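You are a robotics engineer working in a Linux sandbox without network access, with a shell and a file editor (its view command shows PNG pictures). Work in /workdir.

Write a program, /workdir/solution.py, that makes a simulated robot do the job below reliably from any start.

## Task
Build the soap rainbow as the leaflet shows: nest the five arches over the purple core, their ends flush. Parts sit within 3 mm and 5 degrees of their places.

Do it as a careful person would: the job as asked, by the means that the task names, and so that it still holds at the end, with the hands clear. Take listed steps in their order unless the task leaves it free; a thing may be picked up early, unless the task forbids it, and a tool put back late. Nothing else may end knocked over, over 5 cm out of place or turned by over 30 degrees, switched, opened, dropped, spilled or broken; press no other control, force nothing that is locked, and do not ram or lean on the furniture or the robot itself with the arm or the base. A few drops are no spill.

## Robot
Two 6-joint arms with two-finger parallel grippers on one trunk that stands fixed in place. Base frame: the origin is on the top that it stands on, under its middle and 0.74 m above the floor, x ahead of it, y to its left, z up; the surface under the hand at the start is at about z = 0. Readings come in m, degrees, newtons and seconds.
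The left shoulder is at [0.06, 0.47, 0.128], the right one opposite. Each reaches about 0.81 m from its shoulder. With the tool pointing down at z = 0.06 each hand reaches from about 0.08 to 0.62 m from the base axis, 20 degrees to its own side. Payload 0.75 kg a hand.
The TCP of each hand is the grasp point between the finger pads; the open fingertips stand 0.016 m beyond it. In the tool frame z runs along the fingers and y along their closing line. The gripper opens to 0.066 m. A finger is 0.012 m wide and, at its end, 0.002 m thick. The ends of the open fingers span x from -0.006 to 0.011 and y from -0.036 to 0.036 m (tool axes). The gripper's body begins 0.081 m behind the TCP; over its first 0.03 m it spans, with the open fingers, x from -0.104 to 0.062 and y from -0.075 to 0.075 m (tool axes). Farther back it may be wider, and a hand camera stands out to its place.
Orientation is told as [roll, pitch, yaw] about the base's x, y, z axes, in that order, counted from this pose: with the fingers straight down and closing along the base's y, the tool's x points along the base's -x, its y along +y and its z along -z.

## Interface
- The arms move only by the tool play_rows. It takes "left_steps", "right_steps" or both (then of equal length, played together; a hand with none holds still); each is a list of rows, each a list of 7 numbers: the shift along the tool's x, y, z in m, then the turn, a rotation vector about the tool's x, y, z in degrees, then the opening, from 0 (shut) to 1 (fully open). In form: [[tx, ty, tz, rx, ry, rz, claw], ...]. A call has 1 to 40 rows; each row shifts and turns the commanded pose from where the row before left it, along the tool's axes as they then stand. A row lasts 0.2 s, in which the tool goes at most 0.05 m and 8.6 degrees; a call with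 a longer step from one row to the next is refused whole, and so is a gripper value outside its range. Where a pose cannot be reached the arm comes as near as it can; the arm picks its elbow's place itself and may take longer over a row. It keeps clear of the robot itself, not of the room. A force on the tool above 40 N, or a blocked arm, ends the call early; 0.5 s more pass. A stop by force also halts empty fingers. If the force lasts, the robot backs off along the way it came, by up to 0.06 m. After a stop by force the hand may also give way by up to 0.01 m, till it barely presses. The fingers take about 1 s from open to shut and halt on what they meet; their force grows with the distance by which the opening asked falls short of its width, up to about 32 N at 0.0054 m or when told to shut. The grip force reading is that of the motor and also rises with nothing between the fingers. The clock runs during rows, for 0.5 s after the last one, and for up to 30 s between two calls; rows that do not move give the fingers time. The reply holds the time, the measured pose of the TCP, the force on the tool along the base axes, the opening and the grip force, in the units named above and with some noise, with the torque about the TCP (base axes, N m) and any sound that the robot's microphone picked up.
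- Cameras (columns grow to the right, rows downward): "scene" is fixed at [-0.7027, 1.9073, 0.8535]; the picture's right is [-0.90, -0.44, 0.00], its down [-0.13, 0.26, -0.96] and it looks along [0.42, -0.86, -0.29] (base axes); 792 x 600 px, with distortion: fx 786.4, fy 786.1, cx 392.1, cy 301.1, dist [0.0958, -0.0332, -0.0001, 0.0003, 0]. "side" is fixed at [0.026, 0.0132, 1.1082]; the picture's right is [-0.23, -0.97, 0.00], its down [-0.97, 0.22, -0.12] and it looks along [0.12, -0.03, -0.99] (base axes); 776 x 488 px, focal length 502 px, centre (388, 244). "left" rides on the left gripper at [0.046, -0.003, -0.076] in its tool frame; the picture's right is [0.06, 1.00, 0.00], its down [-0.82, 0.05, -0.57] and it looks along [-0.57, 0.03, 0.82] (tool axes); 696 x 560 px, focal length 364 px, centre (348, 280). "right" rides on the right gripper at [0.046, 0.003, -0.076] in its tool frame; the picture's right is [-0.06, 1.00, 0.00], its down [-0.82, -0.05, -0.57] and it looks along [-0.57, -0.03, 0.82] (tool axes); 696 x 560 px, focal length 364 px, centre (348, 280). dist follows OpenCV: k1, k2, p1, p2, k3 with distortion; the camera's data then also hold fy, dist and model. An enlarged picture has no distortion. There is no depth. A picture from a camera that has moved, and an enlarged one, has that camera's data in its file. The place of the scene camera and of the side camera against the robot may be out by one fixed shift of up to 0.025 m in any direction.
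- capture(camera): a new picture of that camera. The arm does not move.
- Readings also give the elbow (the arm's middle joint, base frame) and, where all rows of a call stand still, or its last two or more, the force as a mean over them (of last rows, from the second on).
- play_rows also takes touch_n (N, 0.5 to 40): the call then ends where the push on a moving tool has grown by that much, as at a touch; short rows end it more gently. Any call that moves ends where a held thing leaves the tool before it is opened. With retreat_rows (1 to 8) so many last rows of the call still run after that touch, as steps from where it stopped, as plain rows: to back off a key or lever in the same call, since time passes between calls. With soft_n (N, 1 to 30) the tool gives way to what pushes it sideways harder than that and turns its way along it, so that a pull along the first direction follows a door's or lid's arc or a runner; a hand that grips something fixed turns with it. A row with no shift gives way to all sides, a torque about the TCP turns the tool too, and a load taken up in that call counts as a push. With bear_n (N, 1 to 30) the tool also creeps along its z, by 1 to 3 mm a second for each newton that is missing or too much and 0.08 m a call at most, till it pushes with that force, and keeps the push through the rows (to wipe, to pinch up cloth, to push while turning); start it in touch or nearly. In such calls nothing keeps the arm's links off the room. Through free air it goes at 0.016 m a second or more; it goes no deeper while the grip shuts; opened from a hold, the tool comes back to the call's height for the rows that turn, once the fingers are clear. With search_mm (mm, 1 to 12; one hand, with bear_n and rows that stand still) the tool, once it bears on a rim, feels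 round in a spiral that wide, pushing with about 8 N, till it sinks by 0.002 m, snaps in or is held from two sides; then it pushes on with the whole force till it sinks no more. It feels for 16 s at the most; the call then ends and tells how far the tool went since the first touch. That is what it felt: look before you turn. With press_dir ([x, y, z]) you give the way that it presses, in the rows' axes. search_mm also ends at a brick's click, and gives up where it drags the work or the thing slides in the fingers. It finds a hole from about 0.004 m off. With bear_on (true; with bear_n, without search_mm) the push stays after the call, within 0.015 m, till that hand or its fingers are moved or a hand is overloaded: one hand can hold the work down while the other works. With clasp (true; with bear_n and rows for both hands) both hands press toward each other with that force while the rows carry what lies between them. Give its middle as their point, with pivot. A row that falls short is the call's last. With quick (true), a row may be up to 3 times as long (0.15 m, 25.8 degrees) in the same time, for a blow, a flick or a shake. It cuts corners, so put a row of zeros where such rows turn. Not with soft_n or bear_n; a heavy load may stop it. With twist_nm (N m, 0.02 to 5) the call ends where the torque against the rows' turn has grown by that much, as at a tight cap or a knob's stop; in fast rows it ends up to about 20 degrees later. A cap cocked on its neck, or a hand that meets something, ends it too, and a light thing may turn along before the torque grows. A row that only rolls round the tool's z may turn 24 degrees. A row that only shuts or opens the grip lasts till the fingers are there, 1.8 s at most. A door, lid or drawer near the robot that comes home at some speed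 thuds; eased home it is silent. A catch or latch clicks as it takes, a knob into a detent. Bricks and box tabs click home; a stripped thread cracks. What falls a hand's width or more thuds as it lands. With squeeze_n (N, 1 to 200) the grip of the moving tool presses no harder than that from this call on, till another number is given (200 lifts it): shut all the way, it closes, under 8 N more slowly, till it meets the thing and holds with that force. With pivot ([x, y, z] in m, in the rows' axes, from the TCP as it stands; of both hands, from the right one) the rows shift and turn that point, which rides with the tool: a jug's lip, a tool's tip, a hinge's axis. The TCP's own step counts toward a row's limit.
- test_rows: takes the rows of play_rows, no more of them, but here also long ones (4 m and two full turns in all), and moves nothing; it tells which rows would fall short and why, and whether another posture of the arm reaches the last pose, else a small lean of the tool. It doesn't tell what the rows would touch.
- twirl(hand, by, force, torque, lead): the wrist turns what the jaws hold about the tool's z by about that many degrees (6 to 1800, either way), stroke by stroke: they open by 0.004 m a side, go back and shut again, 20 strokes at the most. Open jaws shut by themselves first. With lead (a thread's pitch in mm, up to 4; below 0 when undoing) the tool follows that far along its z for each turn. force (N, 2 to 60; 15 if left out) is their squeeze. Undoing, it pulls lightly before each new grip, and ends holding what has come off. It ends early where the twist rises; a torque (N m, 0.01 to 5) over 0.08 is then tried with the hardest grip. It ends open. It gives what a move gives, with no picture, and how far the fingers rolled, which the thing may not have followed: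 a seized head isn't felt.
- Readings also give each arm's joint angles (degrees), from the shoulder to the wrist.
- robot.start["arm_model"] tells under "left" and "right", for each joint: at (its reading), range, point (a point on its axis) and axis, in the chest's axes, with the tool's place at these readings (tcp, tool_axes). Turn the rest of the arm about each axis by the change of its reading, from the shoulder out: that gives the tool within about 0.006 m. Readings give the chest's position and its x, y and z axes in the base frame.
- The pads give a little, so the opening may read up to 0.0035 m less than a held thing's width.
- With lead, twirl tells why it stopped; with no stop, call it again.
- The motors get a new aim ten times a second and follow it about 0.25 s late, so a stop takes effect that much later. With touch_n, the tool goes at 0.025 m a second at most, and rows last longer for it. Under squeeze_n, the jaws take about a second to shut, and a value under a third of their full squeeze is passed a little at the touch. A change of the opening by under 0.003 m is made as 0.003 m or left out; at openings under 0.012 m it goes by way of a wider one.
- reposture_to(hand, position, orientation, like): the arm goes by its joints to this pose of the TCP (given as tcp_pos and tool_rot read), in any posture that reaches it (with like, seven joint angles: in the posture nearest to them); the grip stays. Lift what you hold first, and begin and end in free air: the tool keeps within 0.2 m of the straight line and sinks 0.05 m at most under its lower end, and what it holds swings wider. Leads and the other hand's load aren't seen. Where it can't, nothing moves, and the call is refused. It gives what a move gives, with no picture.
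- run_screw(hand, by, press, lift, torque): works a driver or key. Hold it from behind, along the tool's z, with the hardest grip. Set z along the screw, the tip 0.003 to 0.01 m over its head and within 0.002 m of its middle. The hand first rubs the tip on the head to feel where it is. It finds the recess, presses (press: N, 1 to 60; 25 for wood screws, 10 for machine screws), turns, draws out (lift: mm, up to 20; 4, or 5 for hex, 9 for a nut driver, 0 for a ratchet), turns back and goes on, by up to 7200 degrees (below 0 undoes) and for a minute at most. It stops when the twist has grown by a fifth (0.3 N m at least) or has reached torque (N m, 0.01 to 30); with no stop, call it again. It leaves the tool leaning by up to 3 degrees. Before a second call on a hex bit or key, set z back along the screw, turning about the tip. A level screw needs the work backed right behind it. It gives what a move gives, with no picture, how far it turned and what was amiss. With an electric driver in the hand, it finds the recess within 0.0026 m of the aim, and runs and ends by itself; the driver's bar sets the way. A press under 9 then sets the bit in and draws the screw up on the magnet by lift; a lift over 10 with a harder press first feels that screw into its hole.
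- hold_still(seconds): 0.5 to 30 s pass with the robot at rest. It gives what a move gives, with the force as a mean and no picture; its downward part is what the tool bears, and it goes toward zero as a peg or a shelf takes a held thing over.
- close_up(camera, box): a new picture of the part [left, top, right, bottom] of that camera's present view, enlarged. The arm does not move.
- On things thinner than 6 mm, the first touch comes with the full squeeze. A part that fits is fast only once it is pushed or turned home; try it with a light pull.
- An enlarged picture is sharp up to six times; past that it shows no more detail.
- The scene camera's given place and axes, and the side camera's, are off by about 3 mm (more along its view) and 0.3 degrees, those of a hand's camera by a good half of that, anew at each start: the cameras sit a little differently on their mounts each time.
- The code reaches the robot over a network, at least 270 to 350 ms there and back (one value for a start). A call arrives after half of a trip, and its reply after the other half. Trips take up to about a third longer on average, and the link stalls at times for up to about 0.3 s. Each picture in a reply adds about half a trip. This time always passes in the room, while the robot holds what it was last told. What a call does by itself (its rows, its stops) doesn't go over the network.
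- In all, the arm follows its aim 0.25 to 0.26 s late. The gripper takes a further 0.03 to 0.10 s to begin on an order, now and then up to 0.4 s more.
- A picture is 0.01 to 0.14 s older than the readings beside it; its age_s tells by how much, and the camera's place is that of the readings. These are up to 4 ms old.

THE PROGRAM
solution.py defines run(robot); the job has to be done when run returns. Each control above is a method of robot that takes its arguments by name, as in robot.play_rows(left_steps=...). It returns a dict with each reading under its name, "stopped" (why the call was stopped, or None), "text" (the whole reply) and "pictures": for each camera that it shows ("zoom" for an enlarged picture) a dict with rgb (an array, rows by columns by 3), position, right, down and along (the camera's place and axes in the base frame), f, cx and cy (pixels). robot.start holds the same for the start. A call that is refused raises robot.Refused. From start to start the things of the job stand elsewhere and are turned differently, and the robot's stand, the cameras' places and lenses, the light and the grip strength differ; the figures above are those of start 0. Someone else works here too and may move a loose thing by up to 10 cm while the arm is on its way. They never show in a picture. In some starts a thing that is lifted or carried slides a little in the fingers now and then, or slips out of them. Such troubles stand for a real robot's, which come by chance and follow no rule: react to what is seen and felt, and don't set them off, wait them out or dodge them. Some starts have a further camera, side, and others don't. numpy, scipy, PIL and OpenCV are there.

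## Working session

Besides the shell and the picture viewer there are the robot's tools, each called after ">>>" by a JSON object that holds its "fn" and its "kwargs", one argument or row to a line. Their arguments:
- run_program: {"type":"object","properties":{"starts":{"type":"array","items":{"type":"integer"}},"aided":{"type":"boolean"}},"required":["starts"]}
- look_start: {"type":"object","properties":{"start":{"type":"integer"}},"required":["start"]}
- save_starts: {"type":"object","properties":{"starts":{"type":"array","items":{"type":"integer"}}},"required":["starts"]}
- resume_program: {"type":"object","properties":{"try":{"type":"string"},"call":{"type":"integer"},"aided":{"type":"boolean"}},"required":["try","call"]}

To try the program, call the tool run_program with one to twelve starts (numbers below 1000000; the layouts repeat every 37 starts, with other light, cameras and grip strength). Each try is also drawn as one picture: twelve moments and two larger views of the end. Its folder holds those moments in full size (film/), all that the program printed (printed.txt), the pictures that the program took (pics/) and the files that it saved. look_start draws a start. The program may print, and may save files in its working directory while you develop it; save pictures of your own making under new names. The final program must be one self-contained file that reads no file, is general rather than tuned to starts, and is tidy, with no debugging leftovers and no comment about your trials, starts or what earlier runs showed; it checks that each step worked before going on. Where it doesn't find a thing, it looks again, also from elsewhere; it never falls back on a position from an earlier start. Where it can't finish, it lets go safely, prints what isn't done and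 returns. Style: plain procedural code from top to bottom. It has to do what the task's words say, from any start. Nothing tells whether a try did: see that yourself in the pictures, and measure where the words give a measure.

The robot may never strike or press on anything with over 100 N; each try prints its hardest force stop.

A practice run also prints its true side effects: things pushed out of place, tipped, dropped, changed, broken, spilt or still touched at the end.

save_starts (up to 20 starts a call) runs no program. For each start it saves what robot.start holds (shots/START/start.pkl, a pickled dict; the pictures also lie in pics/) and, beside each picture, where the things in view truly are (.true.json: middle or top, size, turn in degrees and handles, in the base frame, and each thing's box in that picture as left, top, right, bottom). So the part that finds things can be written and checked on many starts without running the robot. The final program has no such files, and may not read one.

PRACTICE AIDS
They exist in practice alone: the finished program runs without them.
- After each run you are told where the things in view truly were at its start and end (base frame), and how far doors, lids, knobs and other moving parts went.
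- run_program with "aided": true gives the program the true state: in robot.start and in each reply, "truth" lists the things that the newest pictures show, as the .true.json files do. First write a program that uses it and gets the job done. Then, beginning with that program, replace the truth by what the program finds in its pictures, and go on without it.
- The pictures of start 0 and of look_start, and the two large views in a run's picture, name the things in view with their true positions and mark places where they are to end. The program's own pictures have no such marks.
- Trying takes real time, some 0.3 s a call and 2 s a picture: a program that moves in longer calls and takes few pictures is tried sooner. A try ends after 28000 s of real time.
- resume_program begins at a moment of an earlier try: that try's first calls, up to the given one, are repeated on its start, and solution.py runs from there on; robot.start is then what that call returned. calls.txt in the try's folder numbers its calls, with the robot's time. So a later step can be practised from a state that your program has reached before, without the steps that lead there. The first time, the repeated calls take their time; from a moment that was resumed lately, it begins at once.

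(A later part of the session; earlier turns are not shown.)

```bash
cd /workdir && sed -n 1,420p final.py
```

```text
"""Build the soap rainbow: nest five arches over the purple core of the mould.

The right hand builds; the left one only brings it arches that it cannot take. The hand
cameras do all the measuring. A pose is a pair (axes, place) in the base frame. An arch's
frame, like the mould's, lies at the middle of its curve: x across its width, y along its
length, z towards its crown.
"""
from functools import lru_cache
from itertools import product

import cv2
import numpy as np
from scipy.spatial.transform import Rotation

# The parts (m), from the core outwards, and their colours (hue from, hue to, least saturation).
RADIUS = {"purple": 0.011, "blue": 0.018, "green": 0.025, "yellow": 0.032, "orange": 0.039, "red": 0.046}
HUES = {"purple": (255, 310, 0.2), "blue": (190, 250, 0.15), "green": (80, 160, 0.3),
        "yellow": (41, 65, 0.65), "orange": (15, 33, 0.74), "red": (-15, 14, 0.4)}
LAYERS = list(RADIUS)
HALF_LENGTH = 0.02235
LEG = 0.008  # the straight part of an arch, under its curve
WALL = 0.0065
LIES = [(0, 0), (0, 55), (0, 115), (0, 180), (45, 0), (90, 0), (135, 0)]  # roll and pitch of a fallen arch
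TABLE_RGB = np.array([125.0, 97.0, 68.0])

# The mould: its frame's height over the table, and in that frame its top, its pocket and its clamps.
CORE_HEIGHT = 0.028
RIM = -0.0037
BLOCK = np.array([[0.07, 0.046, RIM], [-0.07, 0.046, RIM], [-0.07, -0.046, RIM], [0.07, -0.046, RIM]])
POCKET = np.array([[0.047, 0.023, RIM], [-0.047, 0.023, RIM], [-0.047, -0.023, RIM], [0.047, -0.023, RIM]])
CLAMPS = BLOCK * [1.23, 1.26, 0] + [0, 0, 0.014 - CORE_HEIGHT]

# The robot.
DOWN = np.diag([-1.0, 1.0, -1.0])
SHOULDERS = {"left": np.array([0.06, 0.47, 0.128]), "right": np.array([0.06, -0.47, 0.128])}
BASE_RADIUS, BASE_HEIGHT = 0.115, 0.088  # the foot under each shoulder
LINK = 0.303  # upper arm and forearm
WRIST = 0.2  # behind the TCP
JOINTS = [0, 1, 3, 4, 5, 6]
DEAD_BAND = np.radians([0.38, 0.7, -0.65, 0.5, 0.55, 0.6])  # by how much friction lets each joint stick
FULL_OPENING = 0.066
FINGER = np.array([[0.0126, 0.0101, -0.005], [0.0086, 0, 0.016], [-0.0017, 0, 0.016], [-0.0061, 0, -0.01]])
TIP = np.array([0.0035, 0, 0.016])

# How it works.
SQUEEZE = 20  # N
BITE = 0.01  # how far the fingertips reach down past an arch's crown
STAND_OFF = 0.09  # from where the hand comes in to a grip
HOVER = 0.016  # where an arch is lined up over its seat
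TRAVEL_HEIGHT = 0.14
JOINT_ROOM, HAND_ROOM = 0.06, 0.12  # how far out beyond a shoulder they may go
SAG_LIMIT = np.array([0.02, 0.02, 0.025, 5, 5, 5])
SURVEY_LINES = (0.27, 0.22, 0.31)  # x
SURVEY_STOPS = [(-0.27, 0), (-0.17, 0), (-0.1, 6), (-0.05, 15), (0.0, 25), (-0.38, 0), (-0.44, -8)]  # y, lean

# The height map of the table, and what it costs to come within a margin of anything on it.
CELL, CELLS, MAP_CORNER = 0.0025, 480, np.array([-0.3, -0.8])
LEAFLET_SLOPE = 2.75
NO_WAY = 1.0  # the height of what cannot be passed over
MARGIN_COSTS = [(0.012, 4), (0.008, 10), (0.004, 40), (0.001, np.inf)]


# ---------------------------------------------------------------- geometry

def unit(vectors):
    return vectors / (np.linalg.norm(vectors, axis=-1, keepdims=True) + 1e-12)


def turn(x, y, z):
    """Rotation matrix of a rotation vector in degrees."""
    return Rotation.from_rotvec([x, y, z], degrees=True).as_matrix()


def degrees_of(matrix):
    """Rotation vector, in degrees, of a rotation matrix."""
    return Rotation.from_matrix(matrix).as_rotvec(degrees=True)


def placed(pose, points):
    return points @ pose[0].T + pose[1]


def compose(first, second):
    return first[0] @ second[0], placed(first, second[1])


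def inverse(pose):
    return pose[0].T, -pose[1] @ pose[0]


def shifted(pose, shift):
    return pose[0], pose[1] + shift


def gap(pose, goal):
    """How far a pose is off its goal, along (m) and about (degrees) the goal's axes."""
    axes, place = compose(inverse(goal), pose)
    return place, degrees_of(axes)


def facing(pose, direction):
    """The pose of a two-ended part, counted so that its x points with the direction."""
    return pose if pose[0][:, 0] @ direction >= 0 else (pose[0] @ turn(0, 0, 180), pose[1])


def upright(pose, height):
    """The same place and heading, standing level at the height."""
    return turn(0, 0, np.degrees(np.arctan2(-pose[0][0, 1], pose[0][1, 1]))), np.r_[pose[1][:2], height]


def levelled(pose):
    """The pose of an arch that stands nearly upright or nearly on end, made exactly so."""
    axes, place = pose
    up = max([axes[:, 2], axes[:, 1], -axes[:, 1]], key=lambda axis: axis[2])
    return (turn(*np.degrees(np.cross(up, [0, 0, 1]))) @ axes if up[2] > 0.98 else axes), place


def backed(pose, distance):
    return shifted(pose, -distance * pose[0][:, 2])


def leaning(lean_x, lean_y, yaw):
    """Tool axes: fingers down, turned by yaw, then leant about the base's x and y."""
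    return turn(lean_x, lean_y, 0) @ turn(0, 0, yaw) @ DOWN


def lean_of(hand, pose):
    """The inverse of leaning, with the yaw that the wrist's roll can take; and that roll."""
    along = pose[0][:, 2]
    lean = unit(np.cross([0, 0, -1], along)) * np.degrees(np.arccos(np.clip(-along[2], -1, 1)))
    yaw = degrees_of(turn(*-lean) @ pose[0] @ DOWN)[2]
    wrist = pose[1] - WRIST * along - SHOULDERS[hand]
    heading = np.degrees(np.arctan2(wrist[1], wrist[0]))
    roll = (yaw - heading + 180) % 360 - 180
    return np.array([lean[0], lean[1], heading + roll]), roll


def arch_corners(name, inset=0.0):
    """Points along the two outer rims of an arch; with the wall as inset, along the inner ones."""
    angle = np.linspace(0, np.pi, 37)
    across = (RADIUS[name] - inset) * np.r_[1, np.cos(angle), -1]
    up = np.r_[-LEG, (RADIUS[name] - inset) * np.sin(angle), -LEG]
    return np.vstack([np.c_[across, np.full(len(up), end), up] for end in (-HALF_LENGTH, HALF_LENGTH)])


def arch_pieces(name):
    """An arch cut into convex pieces, each given by its eight corners."""
    rims = np.vstack([arch_corners(name, inset).reshape(2, -1, 3) for inset in (0, WALL)])[:, np.r_[0, 1:38:3, 38]]
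    return np.vstack([rims[:, :-1], rims[:, 1:]]).swapaxes(0, 1)


def arch_outline(name, eye):
    """The edges, as starts and ends, at which an arch turns away from an eye in its frame."""
    outer, inner = (arch_corners(name, inset).reshape(2, -1, 3) for inset in (0, WALL))
    one, other = np.hstack([outer, inner[:, ::-1]])
    after = np.roll(np.arange(len(one)), -1)
    facets = (np.cross(one[after] - one, eye - one)[:, 1] > 0).astype(int)
    sense = np.r_[facets - (eye[1] < -HALF_LENGTH), facets - (eye[1] > HALF_LENGTH), facets - np.roll(facets, 1)]
    starts, ends = np.vstack([one, other[after], other]), np.vstack([one[after], other, one])
    return np.vstack([starts[sense > 0], ends[sense < 0]]), np.vstack([ends[sense > 0], starts[sense < 0]])


def grounded(name, pose):
    """An arch that is at or near the table's height, set exactly on it."""
    lowest = placed(levelled(pose), arch_corners(name))[:, 2].min()
    return shifted(levelled(pose), [0, 0, -lowest if lowest < 0.011 else 0])

# ---------------------------------------------------------------- moving

def read_pose(reply, hand):
    axes = Rotation.from_euler("xyz", reply[hand + "_tool_rot"], degrees=True).as_matrix() @ DOWN
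    return axes, np.array(reply[hand + "_tcp_pos"], float)


def camera_pose(picture):
    axes = Rotation.from_matrix(np.array([picture["right"], picture["down"], picture["along"]]).T)
    return axes.as_matrix(), np.array(picture["position"], float)


def new_arm(robot, hand):
    """What is known of an arm. 'aim' is its commanded pose and 'sag' how far it rests off that;
    'skew' turns its readings into the true orientation; 'mount' is its camera in the tool frame."""
    pose = read_pose(robot.start, hand)
    return {"robot": robot, "hand": hand, "reply": robot.start, "aim": pose, "claw": 1.0, "width": 0.0,
            "sag": np.zeros(6), "skew": np.eye(3), "gain": np.ones(3), "mount_error": np.zeros(3),
            "mount": compose(inverse(pose), camera_pose(robot.start["pictures"][hand]))}


def tool_pose(arm):
    axes, place = read_pose(arm["reply"], arm["hand"])
    return arm["skew"] @ axes, place


def opening(arm):
    return arm["reply"][arm["hand"] + "_opening"]


def rows_through(arm, aims):
    rows = []
    for before, after in zip([arm["aim"]] + aims, aims):
        rows.append(np.r_[(*gap(after, before), arm["claw"])].tolist())
    return {arm["hand"] + "_steps": rows}


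def play(arm, aims, **options):
    """Send the hand through commanded poses. False if it was stopped on the way."""
    for first in range(0, len(aims), 40):
        part = aims[first:first + 40]
        try:
            arm["reply"] = arm["robot"].play_rows(**rows_through(arm, part), **options)
        except arm["robot"].Refused as refusal:
            print("A move was refused:", refusal)
            return False
        arm["aim"] = part[-1]
        reached = read_pose(arm["reply"], arm["hand"])
        shift, twist = gap(reached, arm["aim"])
        if arm["reply"]["stopped"] or np.linalg.norm(shift) > 0.045 or np.linalg.norm(twist) > 10:
            print("A move was cut short:", arm["reply"]["stopped"] or "out of reach")
            arm["aim"] = reached
            return False
        if "out of reach" in arm["reply"]["text"]:
            # The next rows count from as far as the arm came.
            arm["aim"], arm["sag"] = reached, np.zeros(6)
    return True


def aim_for(arm, pose):
    """The pose to command so that the tool comes to rest at the given one."""
    return turn(*-arm["sag"][3:]) @ arm["skew"].T @ pose[0], pose[1] - arm["sag"][:3]


def way_between(hand, start, end, step, swing=6):
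    """Poses along the straight line, rolling the way round that the wrist allows."""
    lean_from, lean_to = lean_of(hand, start)[0], lean_of(hand, end)[0]
    count = 1 + int(max(np.linalg.norm(end[1] - start[1]) / step, np.linalg.norm(lean_to - lean_from) / swing))
    return [(leaning(*(lean_from + share * (lean_to - lean_from))), start[1] + share * (end[1] - start[1]))
            for share in np.arange(1, count + 1) / count]


def wrist_room(hand, pose):
    """How far (m) a commanded pose is inside the arm's bounds: the wrist neither too near, too far, across
    the trunk nor overbent, the gripper off the shoulder, and no joint out where a wall may be."""
    mirror = [1, 1 if hand == "right" else -1, 1]
    wrist = (backed(pose, WRIST)[1] - SHOULDERS[hand]) * mirror
    out, span = np.linalg.norm(wrist[:2]), np.linalg.norm(wrist)
    rise = np.arctan2(wrist[2], out) + np.arccos(min(span / (2 * LINK), 1))
    elbow = LINK * np.r_[np.cos(rise) * wrist[:2] / out, np.sin(rise)]
    bend = np.arccos(unit(wrist - elbow) @ (pose[0][:, 2] * mirror))
    body = np.linalg.norm((backed(pose, 0.11)[1] - SHOULDERS[hand])[:2])
    return min(out - 0.165, body - 0.155, 0.582 - span, wrist[0] + 0.005 - 0.245 * wrist[1],
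               (np.radians(128) - bend) * WRIST, min(elbow[1], wrist[1]) + JOINT_ROOM)


def eased(hand, pose):
    """A pose on the way, leant just so far that it comes within the arm's bounds."""
    middle = SHOULDERS[hand] + [0.25, 0.25 if hand == "right" else -0.25, 0]
    poses = [pose]
    while wrist_room(hand, pose) < 0.003 and len(poses) < 50 and pose[0][2, 2] < -0.6:
        towards = unit((middle - backed(pose, WRIST)[1]) * [1, 1, 0])
        pose = turn(*np.cross([0, 0, 1], towards)) @ pose[0], pose[1]
        poses.append(pose)
    return max(poses, key=lambda pose: wrist_room(hand, pose))


def glide(arm, poses, step=0.025):
    hand, aims = arm["hand"], [arm["aim"]]
    for pose in poses:
        for aim in way_between(hand, aims[-1], aim_for(arm, pose), step):
            aims += way_between(hand, aims[-1], eased(hand, aim), 0.04, 7)
    return play(arm, aims[1:] + aims[-1:])


def travel(arm, pose, height=TRAVEL_HEIGHT):
    """Up to the height, across, and down to the pose."""
    axes, place = tool_pose(arm)
    rise = [(axes, np.r_[place[:2], height])] if place[2] < height - 0.015 else []
    above = [(pose[0], np.r_[pose[1][:2], height])] if pose[1][2] < height else []
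    return glide(arm, rise + above + [pose])


def friction_band(arm):
    """The tool's shift and turn when every joint is led across its friction."""
    model = arm["robot"].start["arm_model"][arm["hand"]]
    angles = arm["reply"][arm["hand"] + "_joint angles"]
    link, joints = (np.eye(3), np.zeros(3)), []
    for i in JOINTS:
        axis, point = unit(np.array(model["axis"][i], float)), np.array(model["point"][i], float)
        joints.append((link[0] @ axis, placed(link, point)))
        swing = turn(*axis * (angles[i] - model["at"][i]))
        link = compose(link, (swing, point - swing @ point))
    tcp = placed(link, np.array(model["tcp"], float))
    return DEAD_BAND @ np.array([np.r_[np.cross(axis, tcp - point), np.degrees(axis)] for axis, point in joints])


def shake_to(arm, pose, strongest=1.5):
    """Go to a near pose and rock the joints, less and less, so that friction lets them reach it."""
    aim, band = aim_for(arm, pose), friction_band(arm)
    aims = way_between(arm["hand"], arm["aim"], aim, 0.005, 3)
    for i, size in enumerate(np.linspace(strongest, 0.5, 12)):
        rock = (-1) ** i * size * band
        aims += [(turn(*rock[3:]) @ aim[0], aim[1] + rock[:3])] * 2
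    return play(arm, aims + [aim] * 2)


def settle(arm, pose, within):
    """Bring the tool to a near pose in free air, learning how it sags there."""
    for _ in range(3):
        if not shake_to(arm, pose):
            return False
        axes, place = tool_pose(arm)
        error = np.r_[place - pose[1], degrees_of(axes @ pose[0].T)]
        close = np.linalg.norm(error[:3]) < within
        arm["sag"] = np.clip(arm["sag"] + error * (0.5 if close else 0.9), -SAG_LIMIT, SAG_LIMIT)
        if close:
            break
    return True


def set_claw(arm, claw):
    arm["claw"] = claw
    return play(arm, [arm["aim"]] * 7, squeeze_n=SQUEEZE)


# ---------------------------------------------------------------- seeing

def look(arm):
    """A picture of the hand camera, with where it and the tool truly were."""
    picture = arm["robot"].capture(camera=arm["hand"])["pictures"][arm["hand"]]
    axes, place = compose(camera_pose(picture), inverse(arm["mount"]))
    tool = arm["skew"] @ axes, place
    rgb = cv2.GaussianBlur(np.asarray(picture["rgb"], np.float32), (0, 0), 0.7) * np.float32(arm["gain"])
    view = {"rgb": rgb, "hsv": cv2.cvtColor(rgb, cv2.COLOR_RGB2HSV), "tool": tool, "opening": opening(arm),
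            "camera": compose(tool, shifted(arm["mount"], arm["mount_error"])),
            "f": picture["f"], "centre": np.array([picture["cx"], picture["cy"]]) - 0.5}
    view["border"] = np.pad(np.zeros(np.subtract(rgb.shape[:2], 4), np.uint8), 2, constant_values=1)
    view["fingers"] = view["border"].copy()
    for side in (-1, 1):
        outer, top, bottom, inner = project(view, tool, finger_corners(view, side))
        paint(view["fingers"], [top, bottom, top + 900 * unit(outer - top), bottom + 900 * unit(inner - bottom)], 5)
    return view


def project(view, pose, points):
    """The pixels of points that are given in the frame of a pose."""
    local = placed(compose(inverse(view["camera"]), pose), points)
    return view["centre"] + view["f"] * local[..., :2] / np.maximum(local[..., 2:], 1e-3)


def on_level(view, pixels, height):
    """Where the rays of pixels meet a level plane."""
    axes, place = view["camera"]
    rays = np.insert((pixels - view["centre"]) / view["f"], 2, 1, axis=-1) @ axes.T
    return place + rays * (place[2] - height) / np.maximum(-rays[..., 2:], 0.05)


def paint(image, pixels, margin, value=1):
    hull = cv2.convexHull(np.clip(np.round(pixels), -3000, 3000).astype(np.int32))
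    cv2.fillPoly(image, [hull], value)
    cv2.polylines(image, [hull], True, value, 2 * margin + 1)
    return image


def sample(image, pixels):
    """An image's values at pixels that need not be whole."""
    if not len(pixels):
        return np.zeros(pixels.shape[:-1] + image.shape[2:])
    grid = pixels.reshape(len(pixels), -1, 2).astype(np.float32)
    values = cv2.remap(image, grid, None, cv2.INTER_LINEAR, borderMode=cv2.BORDER_REPLICATE)
    return values.reshape(pixels.shape[:-1] + image.shape[2:])


def chroma(rgb):
    return (rgb + 5) / (rgb + 5).sum(axis=-1, keepdims=True)


def outlines(mask, least_area):
    mask = cv2.morphologyEx(mask.astype(np.uint8), cv2.MORPH_OPEN, np.ones((3, 3)))
    mask = cv2.morphologyEx(mask, cv2.MORPH_CLOSE, np.ones((7, 7)))
    contours = cv2.findContours(mask, cv2.RETR_EXTERNAL, cv2.CHAIN_APPROX_NONE)[0]
    return [contour[:, 0] for contour in contours if cv2.contourArea(contour) > least_area]


def coloured(view, name):
    """The pixels that have the colour of a part."""
    if name not in view:
        low, high, least = HUES[name]
        hue, saturation, value = cv2.split(view["hsv"])
        view[name] = ((hue - low) % 360 < high - low) & (saturation > least) & (saturation * value > 12)
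    return view[name]


def colour_patches(view, name):
    return outlines(coloured(view, name), 80)


def paper_sheets(view):
    """Outlines of the leaflets: large, white, and ahead of the work."""
    hue, saturation, value = cv2.split(view["hsv"])
    ahead = on_level(view, np.indices(hue.shape).T[..., ::-1].swapaxes(0, 1), 0)[..., 0] > 0.33
    scale = view["f"] / view["camera"][1][2]
    return outlines((saturation < 0.31) & (value > 100) & ahead, 0.003 * scale ** 2)


def loose_patches(view, name):
    """The patches of a colour that are not printed on a leaflet."""
    leaflets = np.zeros_like(view["border"])
    for sheet in paper_sheets(view):
        paint(leaflets, sheet, 0)
    return [patch for patch in colour_patches(view, name) if sample(leaflets, patch).mean() < 0.8]


def finger_corners(view, side):
    return (FINGER + [0, view["opening"] / 2, 0]) * [1, side, 1]


def firmness(degrees, metres, frame=(np.eye(3), np.zeros(3))):
    """How firmly a guessed pose is believed, from the doubt in it about and along the axes of a frame on it."""
    axes, pivot = frame
    moves = np.block([[axes.T, np.zeros((3, 3))], [axes.T @ np.cross(np.eye(3), pivot).T, axes.T]])
    moves = moves / np.r_[np.radians(degrees) * np.ones(3), metres * np.ones(3)][:, None]
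```

```bash
cd /workdir && sed -n 420,830p final.py
```

```text
    moves = moves / np.r_[np.radians(degrees) * np.ones(3), metres * np.ones(3)][:, None]
    return moves.T @ moves


def adjust(view, pose, prior, belief, points, normals, found, scale):
    """Move a pose so that its points fall on the lines found for them in the picture, against the
    firmness of the belief in a prior pose. Returns the pose and the points' misses in pixels."""
    to_camera = view["camera"][0].T @ prior[0]
    for _ in range(4):
        local = placed(compose(inverse(view["camera"]), pose), points)
        misses = ((found - project(view, pose, points)) * normals).sum(axis=1)
        slope = np.c_[normals, -(normals * local[:, :2]).sum(axis=1) / local[:, 2]]
        slope = slope * view["f"] / local[:, 2:] @ to_camera
        rates = np.c_[np.cross(points @ pose[0].T @ prior[0], slope), slope]
        weighted = rates.T / (4 * (scale ** 2 + misses ** 2))
        shift, twist = gap(pose, prior)
        step = np.linalg.solve(weighted @ rates + belief, weighted @ misses - belief @ np.r_[np.radians(twist), shift])
        pose = turn(*np.degrees(prior[0] @ step[:3])) @ pose[0], pose[1] + prior[0] @ step[3:]
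    return pose, misses


def find_edges(view, pixels, normals, reach, colour):
    """Along each normal, the place where the colour ends (None: where the dark fingers end)."""
    steps = np.arange(-reach - 1, reach + 1.1, 0.5)
    lines = pixels[:, None] + normals[:, None] * steps[:, None]
    sideways = (normals[:, ::-1] * [1, -1])[:, None]
    rgb = np.mean([sample(view["rgb"], lines + k * sideways) for k in range(-2, 3)], axis=0)
    change, brightness = rgb[:, 2:] - rgb[:, :-2], rgb[:, 1:-1].sum(axis=2)
    contrast = np.linalg.norm(change, axis=2)
    if colour is None:
        score = change.sum(axis=2) / (brightness + 200)
    else:
        unlike = np.linalg.norm(chroma(rgb) - colour, axis=2)
        score = 3 * (unlike[:, 2:] - unlike[:, :-2]) + contrast / (brightness + 60)
    near = np.abs(np.arange(score.shape[1]) - score.argmax(axis=1)[:, None]) <= 2
    best = np.clip((contrast * near).argmax(axis=1), 1, score.shape[1] - 2)
    before, peak, after = (contrast[np.arange(len(best)), best + k] for k in (-1, 0, 1))
    fraction = np.clip(0.5 * (before - after) / np.minimum(before - 2 * peak + after, -1e-9), -1, 1)
    return pixels + normals * (steps[best + 1] + 0.5 * fraction)[:, None]


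def fit_edges(view, pose, prior, belief, edges_at, colour, hidden, reach):
    """Fit a body by its edges, searching ever less far. edges_at(pose) gives their two ends.
    Returns the pose and the share of the visible edge that was found in its place."""
    while True:
        starts, ends = edges_at(pose)
        runs = project(view, pose, ends) - project(view, pose, starts)
        lengths = np.minimum(np.linalg.norm(runs, axis=1), 900)
        marks = np.arange(0.5, lengths.sum(), max(3, lengths.sum() / 2000))
        edge = np.searchsorted(np.cumsum(lengths), marks)
        points = ends[edge] + (starts - ends)[edge] * ((np.cumsum(lengths)[edge] - marks) / lengths[edge])[:, None]
        pixels, normals = project(view, pose, points), unit(runs)[edge, ::-1] * [1, -1]
        shown = sum(sample(hidden, pixels + k * reach * normals) for k in (-1, 0, 1)) == 0
        if shown.sum() < 12:
            return pose, 0.0
        found = find_edges(view, pixels[shown], normals[shown], reach, colour)
        pose, misses = adjust(view, pose, prior, belief, points[shown], normals[shown], found, reach / 5)
        if reach <= 2.5:
            return pose, np.mean(np.abs(misses) < 0.8)
        reach = max(2.5, reach * 0.68)


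def fit_patch(view, name, patch, prior, belief, hidden):
    """Rough pose of an arch from the extent of its colour patch, and the mean miss in m."""
    angle = np.arange(48) * np.pi / 24
    compass = np.c_[np.cos(angle), np.sin(angle)]
    farthest = patch[(patch @ compass.T).argmax(axis=0)]
    pose, corners = prior, arch_corners(name)
    shown = sample(hidden, farthest + 2 * compass) == 0
    if shown.sum() < 8:
        return pose, 1.0
    for scale in (12, 5, 2):
        points = corners[(project(view, pose, corners) @ compass.T).argmax(axis=0)]
        pose, misses = adjust(view, pose, prior, belief, points[shown], compass[shown],
                              (farthest + 0.5 * compass)[shown], scale)
    pixel = np.linalg.norm(pose[1] - view["camera"][1]) / view["f"]
    return pose, np.abs(misses).mean() * pixel + 0.006 * (1 - shown.mean())


def silhouette(view, name, pose, margin=0):
    image = np.zeros_like(view["border"])
    for piece in project(view, pose, arch_pieces(name)):
        paint(image, piece, margin)
    return image


def fit_arch(view, name, pose, prior, belief, hidden, reach=14):
    """Exact pose of an arch from its outline against the background."""
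    def outline(pose):
        cuts = np.linspace(*arch_outline(name, placed(inverse(pose), view["camera"][1])), 6)
        starts, ends = cuts[:-1].reshape(-1, 3), cuts[1:].reshape(-1, 3)
        first, last = project(view, pose, starts), project(view, pose, ends)
        outside = (first + last) / 2 + 4 * unit(last - first)[:, ::-1] * [1, -1]
        free = sample(silhouette(view, name, pose), outside) == 0
        return starts[free], ends[free]

    own = view["rgb"][(silhouette(view, name, pose, 4) > 0) & coloured(view, name)]
    if len(own) < 30:
        return pose, 0.0
    return fit_edges(view, pose, prior, belief, outline, np.median(chroma(own), axis=0), hidden, reach)


def fit_mould(view, prior, belief, hidden, reach):
    """Exact pose of the mould from the edges of its top: the outer ones and the pocket's ends."""
    def top_edges(pose):
        eye = placed(inverse(pose), view["camera"][1])
        middles = (BLOCK + np.roll(BLOCK, 1, axis=0)) * [0.5, 0.5, 0]
        sharp = ((eye - middles) * unit(middles)).sum(axis=1) < 0.005
        return (np.vstack([BLOCK[sharp], POCKET[[1, 3]]]),
                np.vstack([np.roll(BLOCK, 1, axis=0)[sharp], POCKET[[2, 0]]]))

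    wood = project(view, prior, np.array([[x, y, RIM] for x in np.linspace(-0.06, 0.06, 13) for y in (-0.035, 0.035)]))
    wood = wood[sample(hidden, wood) == 0]
    if len(wood) < 3:
        return prior, 0.0
    colour = np.median(chroma(sample(view["rgb"], wood)), axis=0)
    return fit_edges(view, prior, prior, belief, top_edges, colour, hidden, reach)


def sightings(view, name, height):
    """Where the picture may show that arch standing: (doubt, pose), the surest first."""
    patches = sorted(loose_patches(view, name), key=cv2.contourArea)[-6:]
    # A highlight may cut an arch's colour in two, so pairs of patches are tried as well.
    patches += [np.vstack([one, other]) for i, one in enumerate(patches) for other in patches[:i]]
    belief = firmness([2, 2, 40], [0.03, 0.03, 0.005])
    found = []
    for patch in patches:
        extent = on_level(view, patch, height + RADIUS[name] / 2)
        if not RADIUS[name] < np.ptp(extent, axis=0).max() < 0.055 + 2.5 * RADIUS[name]:
            continue
        place = np.r_[(extent.min(axis=0) + extent.max(axis=0))[:2] / 2, height]
        pose, miss = min((fit_patch(view, name, patch, (turn(0, 0, yaw), place), belief, view["fingers"])
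                          for yaw in (0, 45, 90, 135)), key=lambda fit: fit[1])
        if miss < 0.012:
            pose, match = fit_arch(view, name, pose, upright(pose, height), belief, view["fingers"], 8)
            found.append((miss + 0.006 * (1 - match) + 0.1 * abs(pose[1][2] - height), pose))
    return sorted(found, key=lambda sighting: sighting[0])


def overlap(view, name, pose, patches):
    """How well an arch at a pose covers its colour patches, and nothing else: 0 to 1."""
    seen, drawn = cv2.fillPoly(np.zeros_like(view["border"]), patches, 1), silhouette(view, name, pose)
    shown = view["fingers"] == 0
    return np.count_nonzero(seen & drawn & shown) / (1 + np.count_nonzero((seen | drawn) & shown))


def patches_near(view, name, place):
    """The largest patch of a colour near a place, and those right beside it."""
    patches = [patch for patch in loose_patches(view, name)
               if np.linalg.norm(on_level(view, patch.mean(axis=0), place[2]) - place) < 0.13]
    largest = max(patches, key=cv2.contourArea, default=None)
    size = 2 * RADIUS[name] * view["f"] / np.linalg.norm(view["camera"][1] - place)
    return [patch for patch in patches if np.linalg.norm(patch.mean(axis=0) - largest.mean(axis=0)) < 0.9 * size]


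def any_pose(views, name, place):
    """The pose of an arch that lies near the place in any way at all, from several views; or None."""
    seen = [(view, patches) for view in views for patches in [patches_near(view, name, place)] if patches]
    if len(seen) < 2:
        return None
    guesses, wide, narrow = [], firmness(25, 0.03), firmness(1.5, 0.005)
    for view, patches in seen:
        outline, fits = np.vstack(patches), []
        middle = on_level(view, (outline.min(axis=0) + outline.max(axis=0)) / 2, place[2])
        for (roll, pitch), yaw in product(LIES, range(0, 360, 45)):
            axes = turn(0, 0, yaw) @ turn(roll, pitch, 0)
            start = axes, middle - axes[:, 2] * (RADIUS[name] - LEG) / 2
            fits.append(fit_patch(view, name, outline, start, wide, view["fingers"])[0])
        fits.sort(key=lambda pose: -overlap(view, name, pose, patches))
        fits = [fit_arch(view, name, pose, pose, wide, view["fingers"], 8)[0] for pose in fits[:8]]
        guesses += fits + [upright(pose, pose[1][2]) for pose in fits[:3]]
    results = []
    for guess in guesses:
        scores, places = [], []
        for view, patches in seen:
            pose = fit_patch(view, name, np.vstack(patches), guess, narrow, view["fingers"])[0]
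            pose, match = fit_arch(view, name, pose, guess, narrow, view["fingers"], 8)
            scores.append(match + overlap(view, name, pose, patches))
            places.append(pose[1])
        if sorted(scores)[-2] > 1.1:
            square = np.abs(guess[0][2]).max() > 0.99
            pose = guess[0], np.average(places, axis=0, weights=np.power(scores, 4))
            results.append((sum(scores) + 0.1 * square, pose))
    return max(results, key=lambda result: result[0])[1] if results else None


def calibrate_mount(arm, view):
    """Correct the camera's place on the hand by where it sees the open fingers."""
    one, other = finger_corners(view, 1)[::-1], finger_corners(view, -1)
    edges = np.vstack([one[:-1], other[:-1]]), np.vstack([one[1:], other[1:]])
    pose, match = fit_edges(view, view["tool"], view["tool"], firmness(0.1, 0.003),
                            lambda pose: edges, None, view["border"], 20)
    if match > 0.75:
        arm["mount_error"] = arm["mount_error"] - gap(pose, view["tool"])[0]



# ---------------------------------------------------------------- planning

@lru_cache
def hand_points(claw):
    """Points on the fingers and on the underside of the gripper's body, in the tool frame."""
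    fingers = [[x, side * (claw * FULL_OPENING / 2 + out), TIP[2] - back]
               for back in np.linspace(0, 0.08, 9) for side in (-1, 1) for out in (0, 0.002 + back / 2)
               for x in (-0.002 - back / 6, 0.009 + back / 5)]
    body = [[x, y, -0.081] for x in np.linspace(-0.104, 0.062, 10) for y in np.linspace(-0.075, 0.075, 9)]
    return np.array(fingers + body)


def cells_of(points):
    return tuple(np.clip((points[:, :2] - MAP_CORNER) / CELL, 0, CELLS - 1).astype(int).T)


def height_maps(world, but=None):
    """For each margin, the heights that keep a point so far from all on the table but one arch."""
    ahead = MAP_CORNER[0] + CELL * np.arange(CELLS)[:, None]
    heights = np.float32(np.maximum(LEAFLET_SLOPE * (ahead - world["leaflet"]), 0))
    pieces = [placed(world["mould"], part) for part in (CLAMPS, BLOCK)]
    for name, pose in {**world["arches"], world["top"]: world["mould"]}.items():
        if name != but:
            pieces += list(placed(pose, arch_pieces(name)))
    for piece in sorted(pieces, key=lambda piece: piece[:, 2].max()):
        paint(heights, np.transpose(cells_of(piece)[::-1]), 0, piece[:, 2].max())
    for x, y in zip(*cells_of(np.array(list(SHOULDERS.values())))):
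        cv2.circle(heights, (y, x), round(BASE_RADIUS / CELL), BASE_HEIGHT, -1)
    heights[:, :round((SHOULDERS["right"][1] - HAND_ROOM - MAP_CORNER[1]) / CELL)] = NO_WAY
    maps = []
    for margin, _ in MARGIN_COSTS:
        disc = cv2.getStructuringElement(cv2.MORPH_ELLIPSE, (2 * round(margin / CELL) + 1,) * 2)
        maps.append(cv2.dilate(heights + (heights > 0) * np.float32(margin / 2), disc) + margin / 2)
    return maps


def crowding(maps, points):
    """The cost of having these points close to, or in, the table and what stands on it."""
    cells = cells_of(points)
    return sum(cost for heights, (_, cost) in zip(maps, MARGIN_COSTS) if np.any(points[:, 2] < heights[cells]))


def stands_free(maps, name, pose):
    """The cost of standing an arch at a pose on the table, by how near its neighbours are."""
    points = placed(pose, np.vstack([arch_corners(name)[::3] * [1, share, 1] for share in (1, 0.3)]))
    return crowding(maps, points * [1, 1, 0] + [0, 0, 0.01])


def pose_cost(arm, maps, pose, hand):
    """The cost of coming in to a pose with the hand's points; infinite where that cannot be."""
    if pose[0][2, 2] > -0.62:
        return np.inf
    aim = aim_for(arm, pose)
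    if min(wrist_room(arm["hand"], backed(aim, distance)) for distance in (0, 0.02)) < 0.01:
        return np.inf
    if abs(lean_of(arm["hand"], aim)[1]) > 160:
        return np.inf
    return crowding(maps, np.vstack([placed(backed(pose, distance), hand) for distance in (0, STAND_OFF)]))


def robot_agrees(arm, poses):
    """Ask the robot itself whether it can get to the poses, one after the other, from above."""
    hand, aims = arm["hand"], [arm["aim"]]
    for pose in [(poses[0][0], np.r_[poses[0][1][:2], TRAVEL_HEIGHT])] + poses:
        aims += [eased(hand, aim) for aim in way_between(hand, aims[-1], aim_for(arm, pose), 0.1, 30)]
    try:
        return "every row is in reach" in arm["robot"].test_rows(**rows_through(arm, aims[1:]))["text"]
    except arm["robot"].Refused:
        return False


def first_possible(arm, choices):
    """The cheapest choice whose poses the arm can reach, or None."""
    choices = sorted((choice for choice in choices if choice["cost"] < np.inf), key=lambda choice: choice["cost"])
    return next((choice for choice in choices[:80] if robot_agrees(arm, choice["poses"])), None)


def end_grip(name, yaw, pitch, roll):
    """A finger on each end of the crown. Square, it can nest the arch; pitched, move it. Rolled or
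    askew, the soap would squirt out, so it can only twist the arch round on the table."""
    askew = abs((yaw + 90) % 180 - 90)
    use = "twist" if askew or abs(roll) > 8 else "move" if abs(pitch) > 7 or abs(roll) > 4 else "nest"
    axes = turn(0, 0, yaw) @ turn(0, pitch, 0) @ turn(roll, 0, 0) @ DOWN
    rise = HALF_LENGTH * abs(np.sin(np.radians(roll)))
    bite = {"nest": BITE - rise, "move": BITE + 0.004, "twist": WALL + rise}[use]
    return {"pose": (axes, [0, 0, RADIUS[name] - WALL / 2] + axes @ ([0, 0, bite - WALL / 2] - TIP)), "use": use,
            "cost": {"nest": 0, "move": 25, "twist": 60}[use] + 0.7 * abs(pitch) + 1.5 * abs(roll) + askew,
            "claws": (1.0,) if askew else (1.0, 0.85), "rest": np.eye(3)}


def width_at(name, askew):
    """How far apart the fingers are when they touch the sides of an arch, turned askew to them."""
    return (2 * RADIUS[name] + 0.012 * abs(np.sin(np.radians(askew)))) / np.cos(np.radians(askew))


def side_grip(name, leg, yaw, angle):
    """The fingers across a small arch (leg 0) or on one leg of a large one, coming at an angle from
    the crown towards an end. 'rest' is the best way in which the arch can then be put down."""
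    askew = (yaw + 90) % 180 - 90
    axes = turn(0, 0, askew) @ turn(-angle, 0, 0) @ turn(0, 0, 90 + yaw - askew) @ DOWN
    from_crown = abs(angle) <= 45
    tip = np.array([leg * (RADIUS[name] - WALL / 2), 0.008 * np.sin(np.radians(angle)),
                    np.interp(abs(angle), [0, 45, 90, 180], [-0.005, -0.0015, -0.003, 0.003])])
    around, claw = np.eye(3), min(1.0, (width_at(name, askew) + 0.018) / FULL_OPENING)
    if leg and from_crown:
        around, tip[1:] = turn(0, -22 * leg, 0), [0.0155 * np.sign(angle), -0.008]
    tipped = 0 if from_crown else 90 * np.sign(angle) if abs(angle) <= 135 else 180
    return {"pose": (around @ axes, around @ (tip - axes @ TIP)), "use": "twist" if askew else "move",
            "cost": (60 if askew else 30) + 70 * abs(leg) + 0.7 * abs(angle) + 1.5 * abs(tipped) + abs(askew),
            "claws": (0.45 if leg else claw,), "rest": turn(tipped, 0, 0)}


def foot_grip(name, leg, flip):
    """A finger on each end of one foot, to lay an arch that leans on its side down on its back."""
    axes = turn(0, 135 * leg, 0) @ turn(0, 0, flip) @ DOWN
    return {"pose": (axes, [leg * (RADIUS[name] - WALL / 2), 0, -LEG / 2] + axes @ ([0, 0, 0.007] - TIP)),
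            "use": "move", "cost": 420, "claws": (1.0, 0.85), "rest": turn(180, 0, 0)}


def at_rest(name, grip):
    """The pose of an arch on the table once a grip has put it down."""
    return grounded(name, (grip["rest"], np.zeros(3)))


def hand_height(name, grip, claw):
    """How far the hand stays over the table while a grip puts an arch down."""
    return placed(compose(at_rest(name, grip), grip["pose"]), hand_points(claw))[:, 2].min()


@lru_cache
def grips_on(name):
    """All the grips on an arch with which it can also be put down; the cheapest first."""
    grips, widest = [], FULL_OPENING - 0.008
    for flip in (0, 180):
        for askew, pitch, roll in product((0, -20, 20), range(-42, 43, 7), range(-32, 33, 4)):
            if not askew or abs(roll) <= 20:
                grips.append(end_grip(name, flip + askew, pitch, roll))
        for leg, angle in product((0,) if width_at(name, 0) < widest else (-1, 1), range(-165, 181, 15)):
            if not leg or abs(angle) >= 45:
                grips.append(side_grip(name, leg, flip, angle))
        for askew, angle in product(range(-40, 41, 10), (-45, -37, -25, 0, 25, 37, 45)):
            if askew and width_at(name, askew) < widest:
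                grips.append(side_grip(name, 0, flip + askew, angle))
        grips += [foot_grip(name, leg, flip) for leg in (-1, 1)]
    grips = [grip for grip in grips if hand_height(name, grip, grip["claws"][-1]) > 0.001]
    return sorted(grips, key=lambda grip: grip["cost"])


def twist_of(arch, pose):
    """The tool's and the arch's poses while the wrist rolls till the fingers' closing line is level."""
    roll = (np.degrees(np.arctan2(pose[0][2, 1], pose[0][2, 0] + 1e-6)) + 90) % 180 - 90
    tools = [(pose[0] @ turn(0, 0, angle), pose[1]) for angle in np.linspace(0, roll, 5)]
    across = abs(arch[0][:, 0] @ pose[0][:, 1]) > abs(arch[0][:, 1] @ pose[0][:, 1])
    return [(tool, (upright(tool, 0)[0] @ turn(0, 0, 90 * across), arch[1])) for tool in tools]


def grip_choices(arm, world, name):
    """The grips that an arm may have on an arch as it lies, each with the 'claw' to come with."""
    maps, arch = height_maps(world, name), world["arches"][name]
    yaw_now = lean_of(arm["hand"], tool_pose(arm))[0][2]
    for grip in grips_on(name):
        if grip["use"] == "twist" and arch[0][2, 2] < 0.98:
            continue
        pose = compose(arch, grip["pose"])
        for claw in grip["claws"]:
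            cost = grip["cost"] + 6 * (claw < grip["claws"][0]) + pose_cost(arm, maps, pose, hand_points(claw))
            if cost < np.inf:
                twist = twist_of(arch, pose) if grip["use"] == "twist" else []
                cost += max((pose_cost(arm, maps, tool, hand_points(0.85)) + stands_free(maps, name, turned)
                             for tool, turned in twist), default=0)
                cost += abs(lean_of(arm["hand"], pose)[0][2] - yaw_now) / 60
                cost += sum(8 for failed in world["failed"]
                            if np.linalg.norm(failed[1] - pose[1]) < 0.015 and np.trace(failed[0].T @ pose[0]) > 2.9)
                yield {**grip, "cost": cost, "claw": claw, "poses": [pose] + [tool for tool, _ in twist[1:]]}


def choose_grip(arm, world, name):
    return first_possible(arm, grip_choices(arm, world, name))


def needs_helper(helper, world, name):
    """Whether the left hand can take an arch much better than the right one."""
    best = min((choice["cost"] for choice in grip_choices(helper, world, name)), default=np.inf)
    grip = choose_grip(world["builder"], world, name)
    return best + 50 < (np.inf if grip is None else grip["cost"])


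def choose_spot(arm, world, name, grip):
    """A free 'spot' on the table for the held arch, where the right hand can grip it in a better way."""
    maps, choices, hand = height_maps(world, name), [], hand_points(grip["claw"])
    rest = at_rest(name, grip)
    better = [other for other in grips_on(name)
              if other["use"] != "twist" and compose(rest, other["pose"])[0][2, 2] < -0.62]
    better = [other for other in better if other["cost"] == better[0]["cost"]]
    clear = [0, 0, max(0.002 - hand_height(name, grip, grip["claw"]), 0)]
    axes, place = tool_pose(arm)
    for x, y, yaw in product(np.arange(0.16, 0.37, 0.02), np.arange(-0.46, 0.07, 0.02), range(0, 360, 30)):
        spot = turn(0, 0, yaw) @ rest[0], rest[1] + [x, y, 0]
        pose = shifted(compose(spot, grip["pose"]), clear)
        cost = 3 * stands_free(maps, name, spot)
        if cost < 200:
            cost += pose_cost(arm, maps, pose, hand)
        if cost < 200:
            # The arch will not come to stand exactly there, so the next grip needs room all round.
            cost += min(max(pose_cost(world["builder"], maps, shifted(compose(spot, other["pose"]), off),
                                      hand_points(other["claws"][0]))
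                            for off in ([-0.01, 0, 0], [0, 0.015, 0], [0, -0.012, 0])) for other in better)
            cost += 30 * (np.linalg.norm(pose[1] - place) + abs(x - 0.26))
            cost += np.linalg.norm(degrees_of(pose[0] @ axes.T)) / 45
            choices.append({"cost": cost, "poses": [pose], "spot": spot})
    return first_possible(arm, choices)


def choose_viewpoints(arm, world, place):
```

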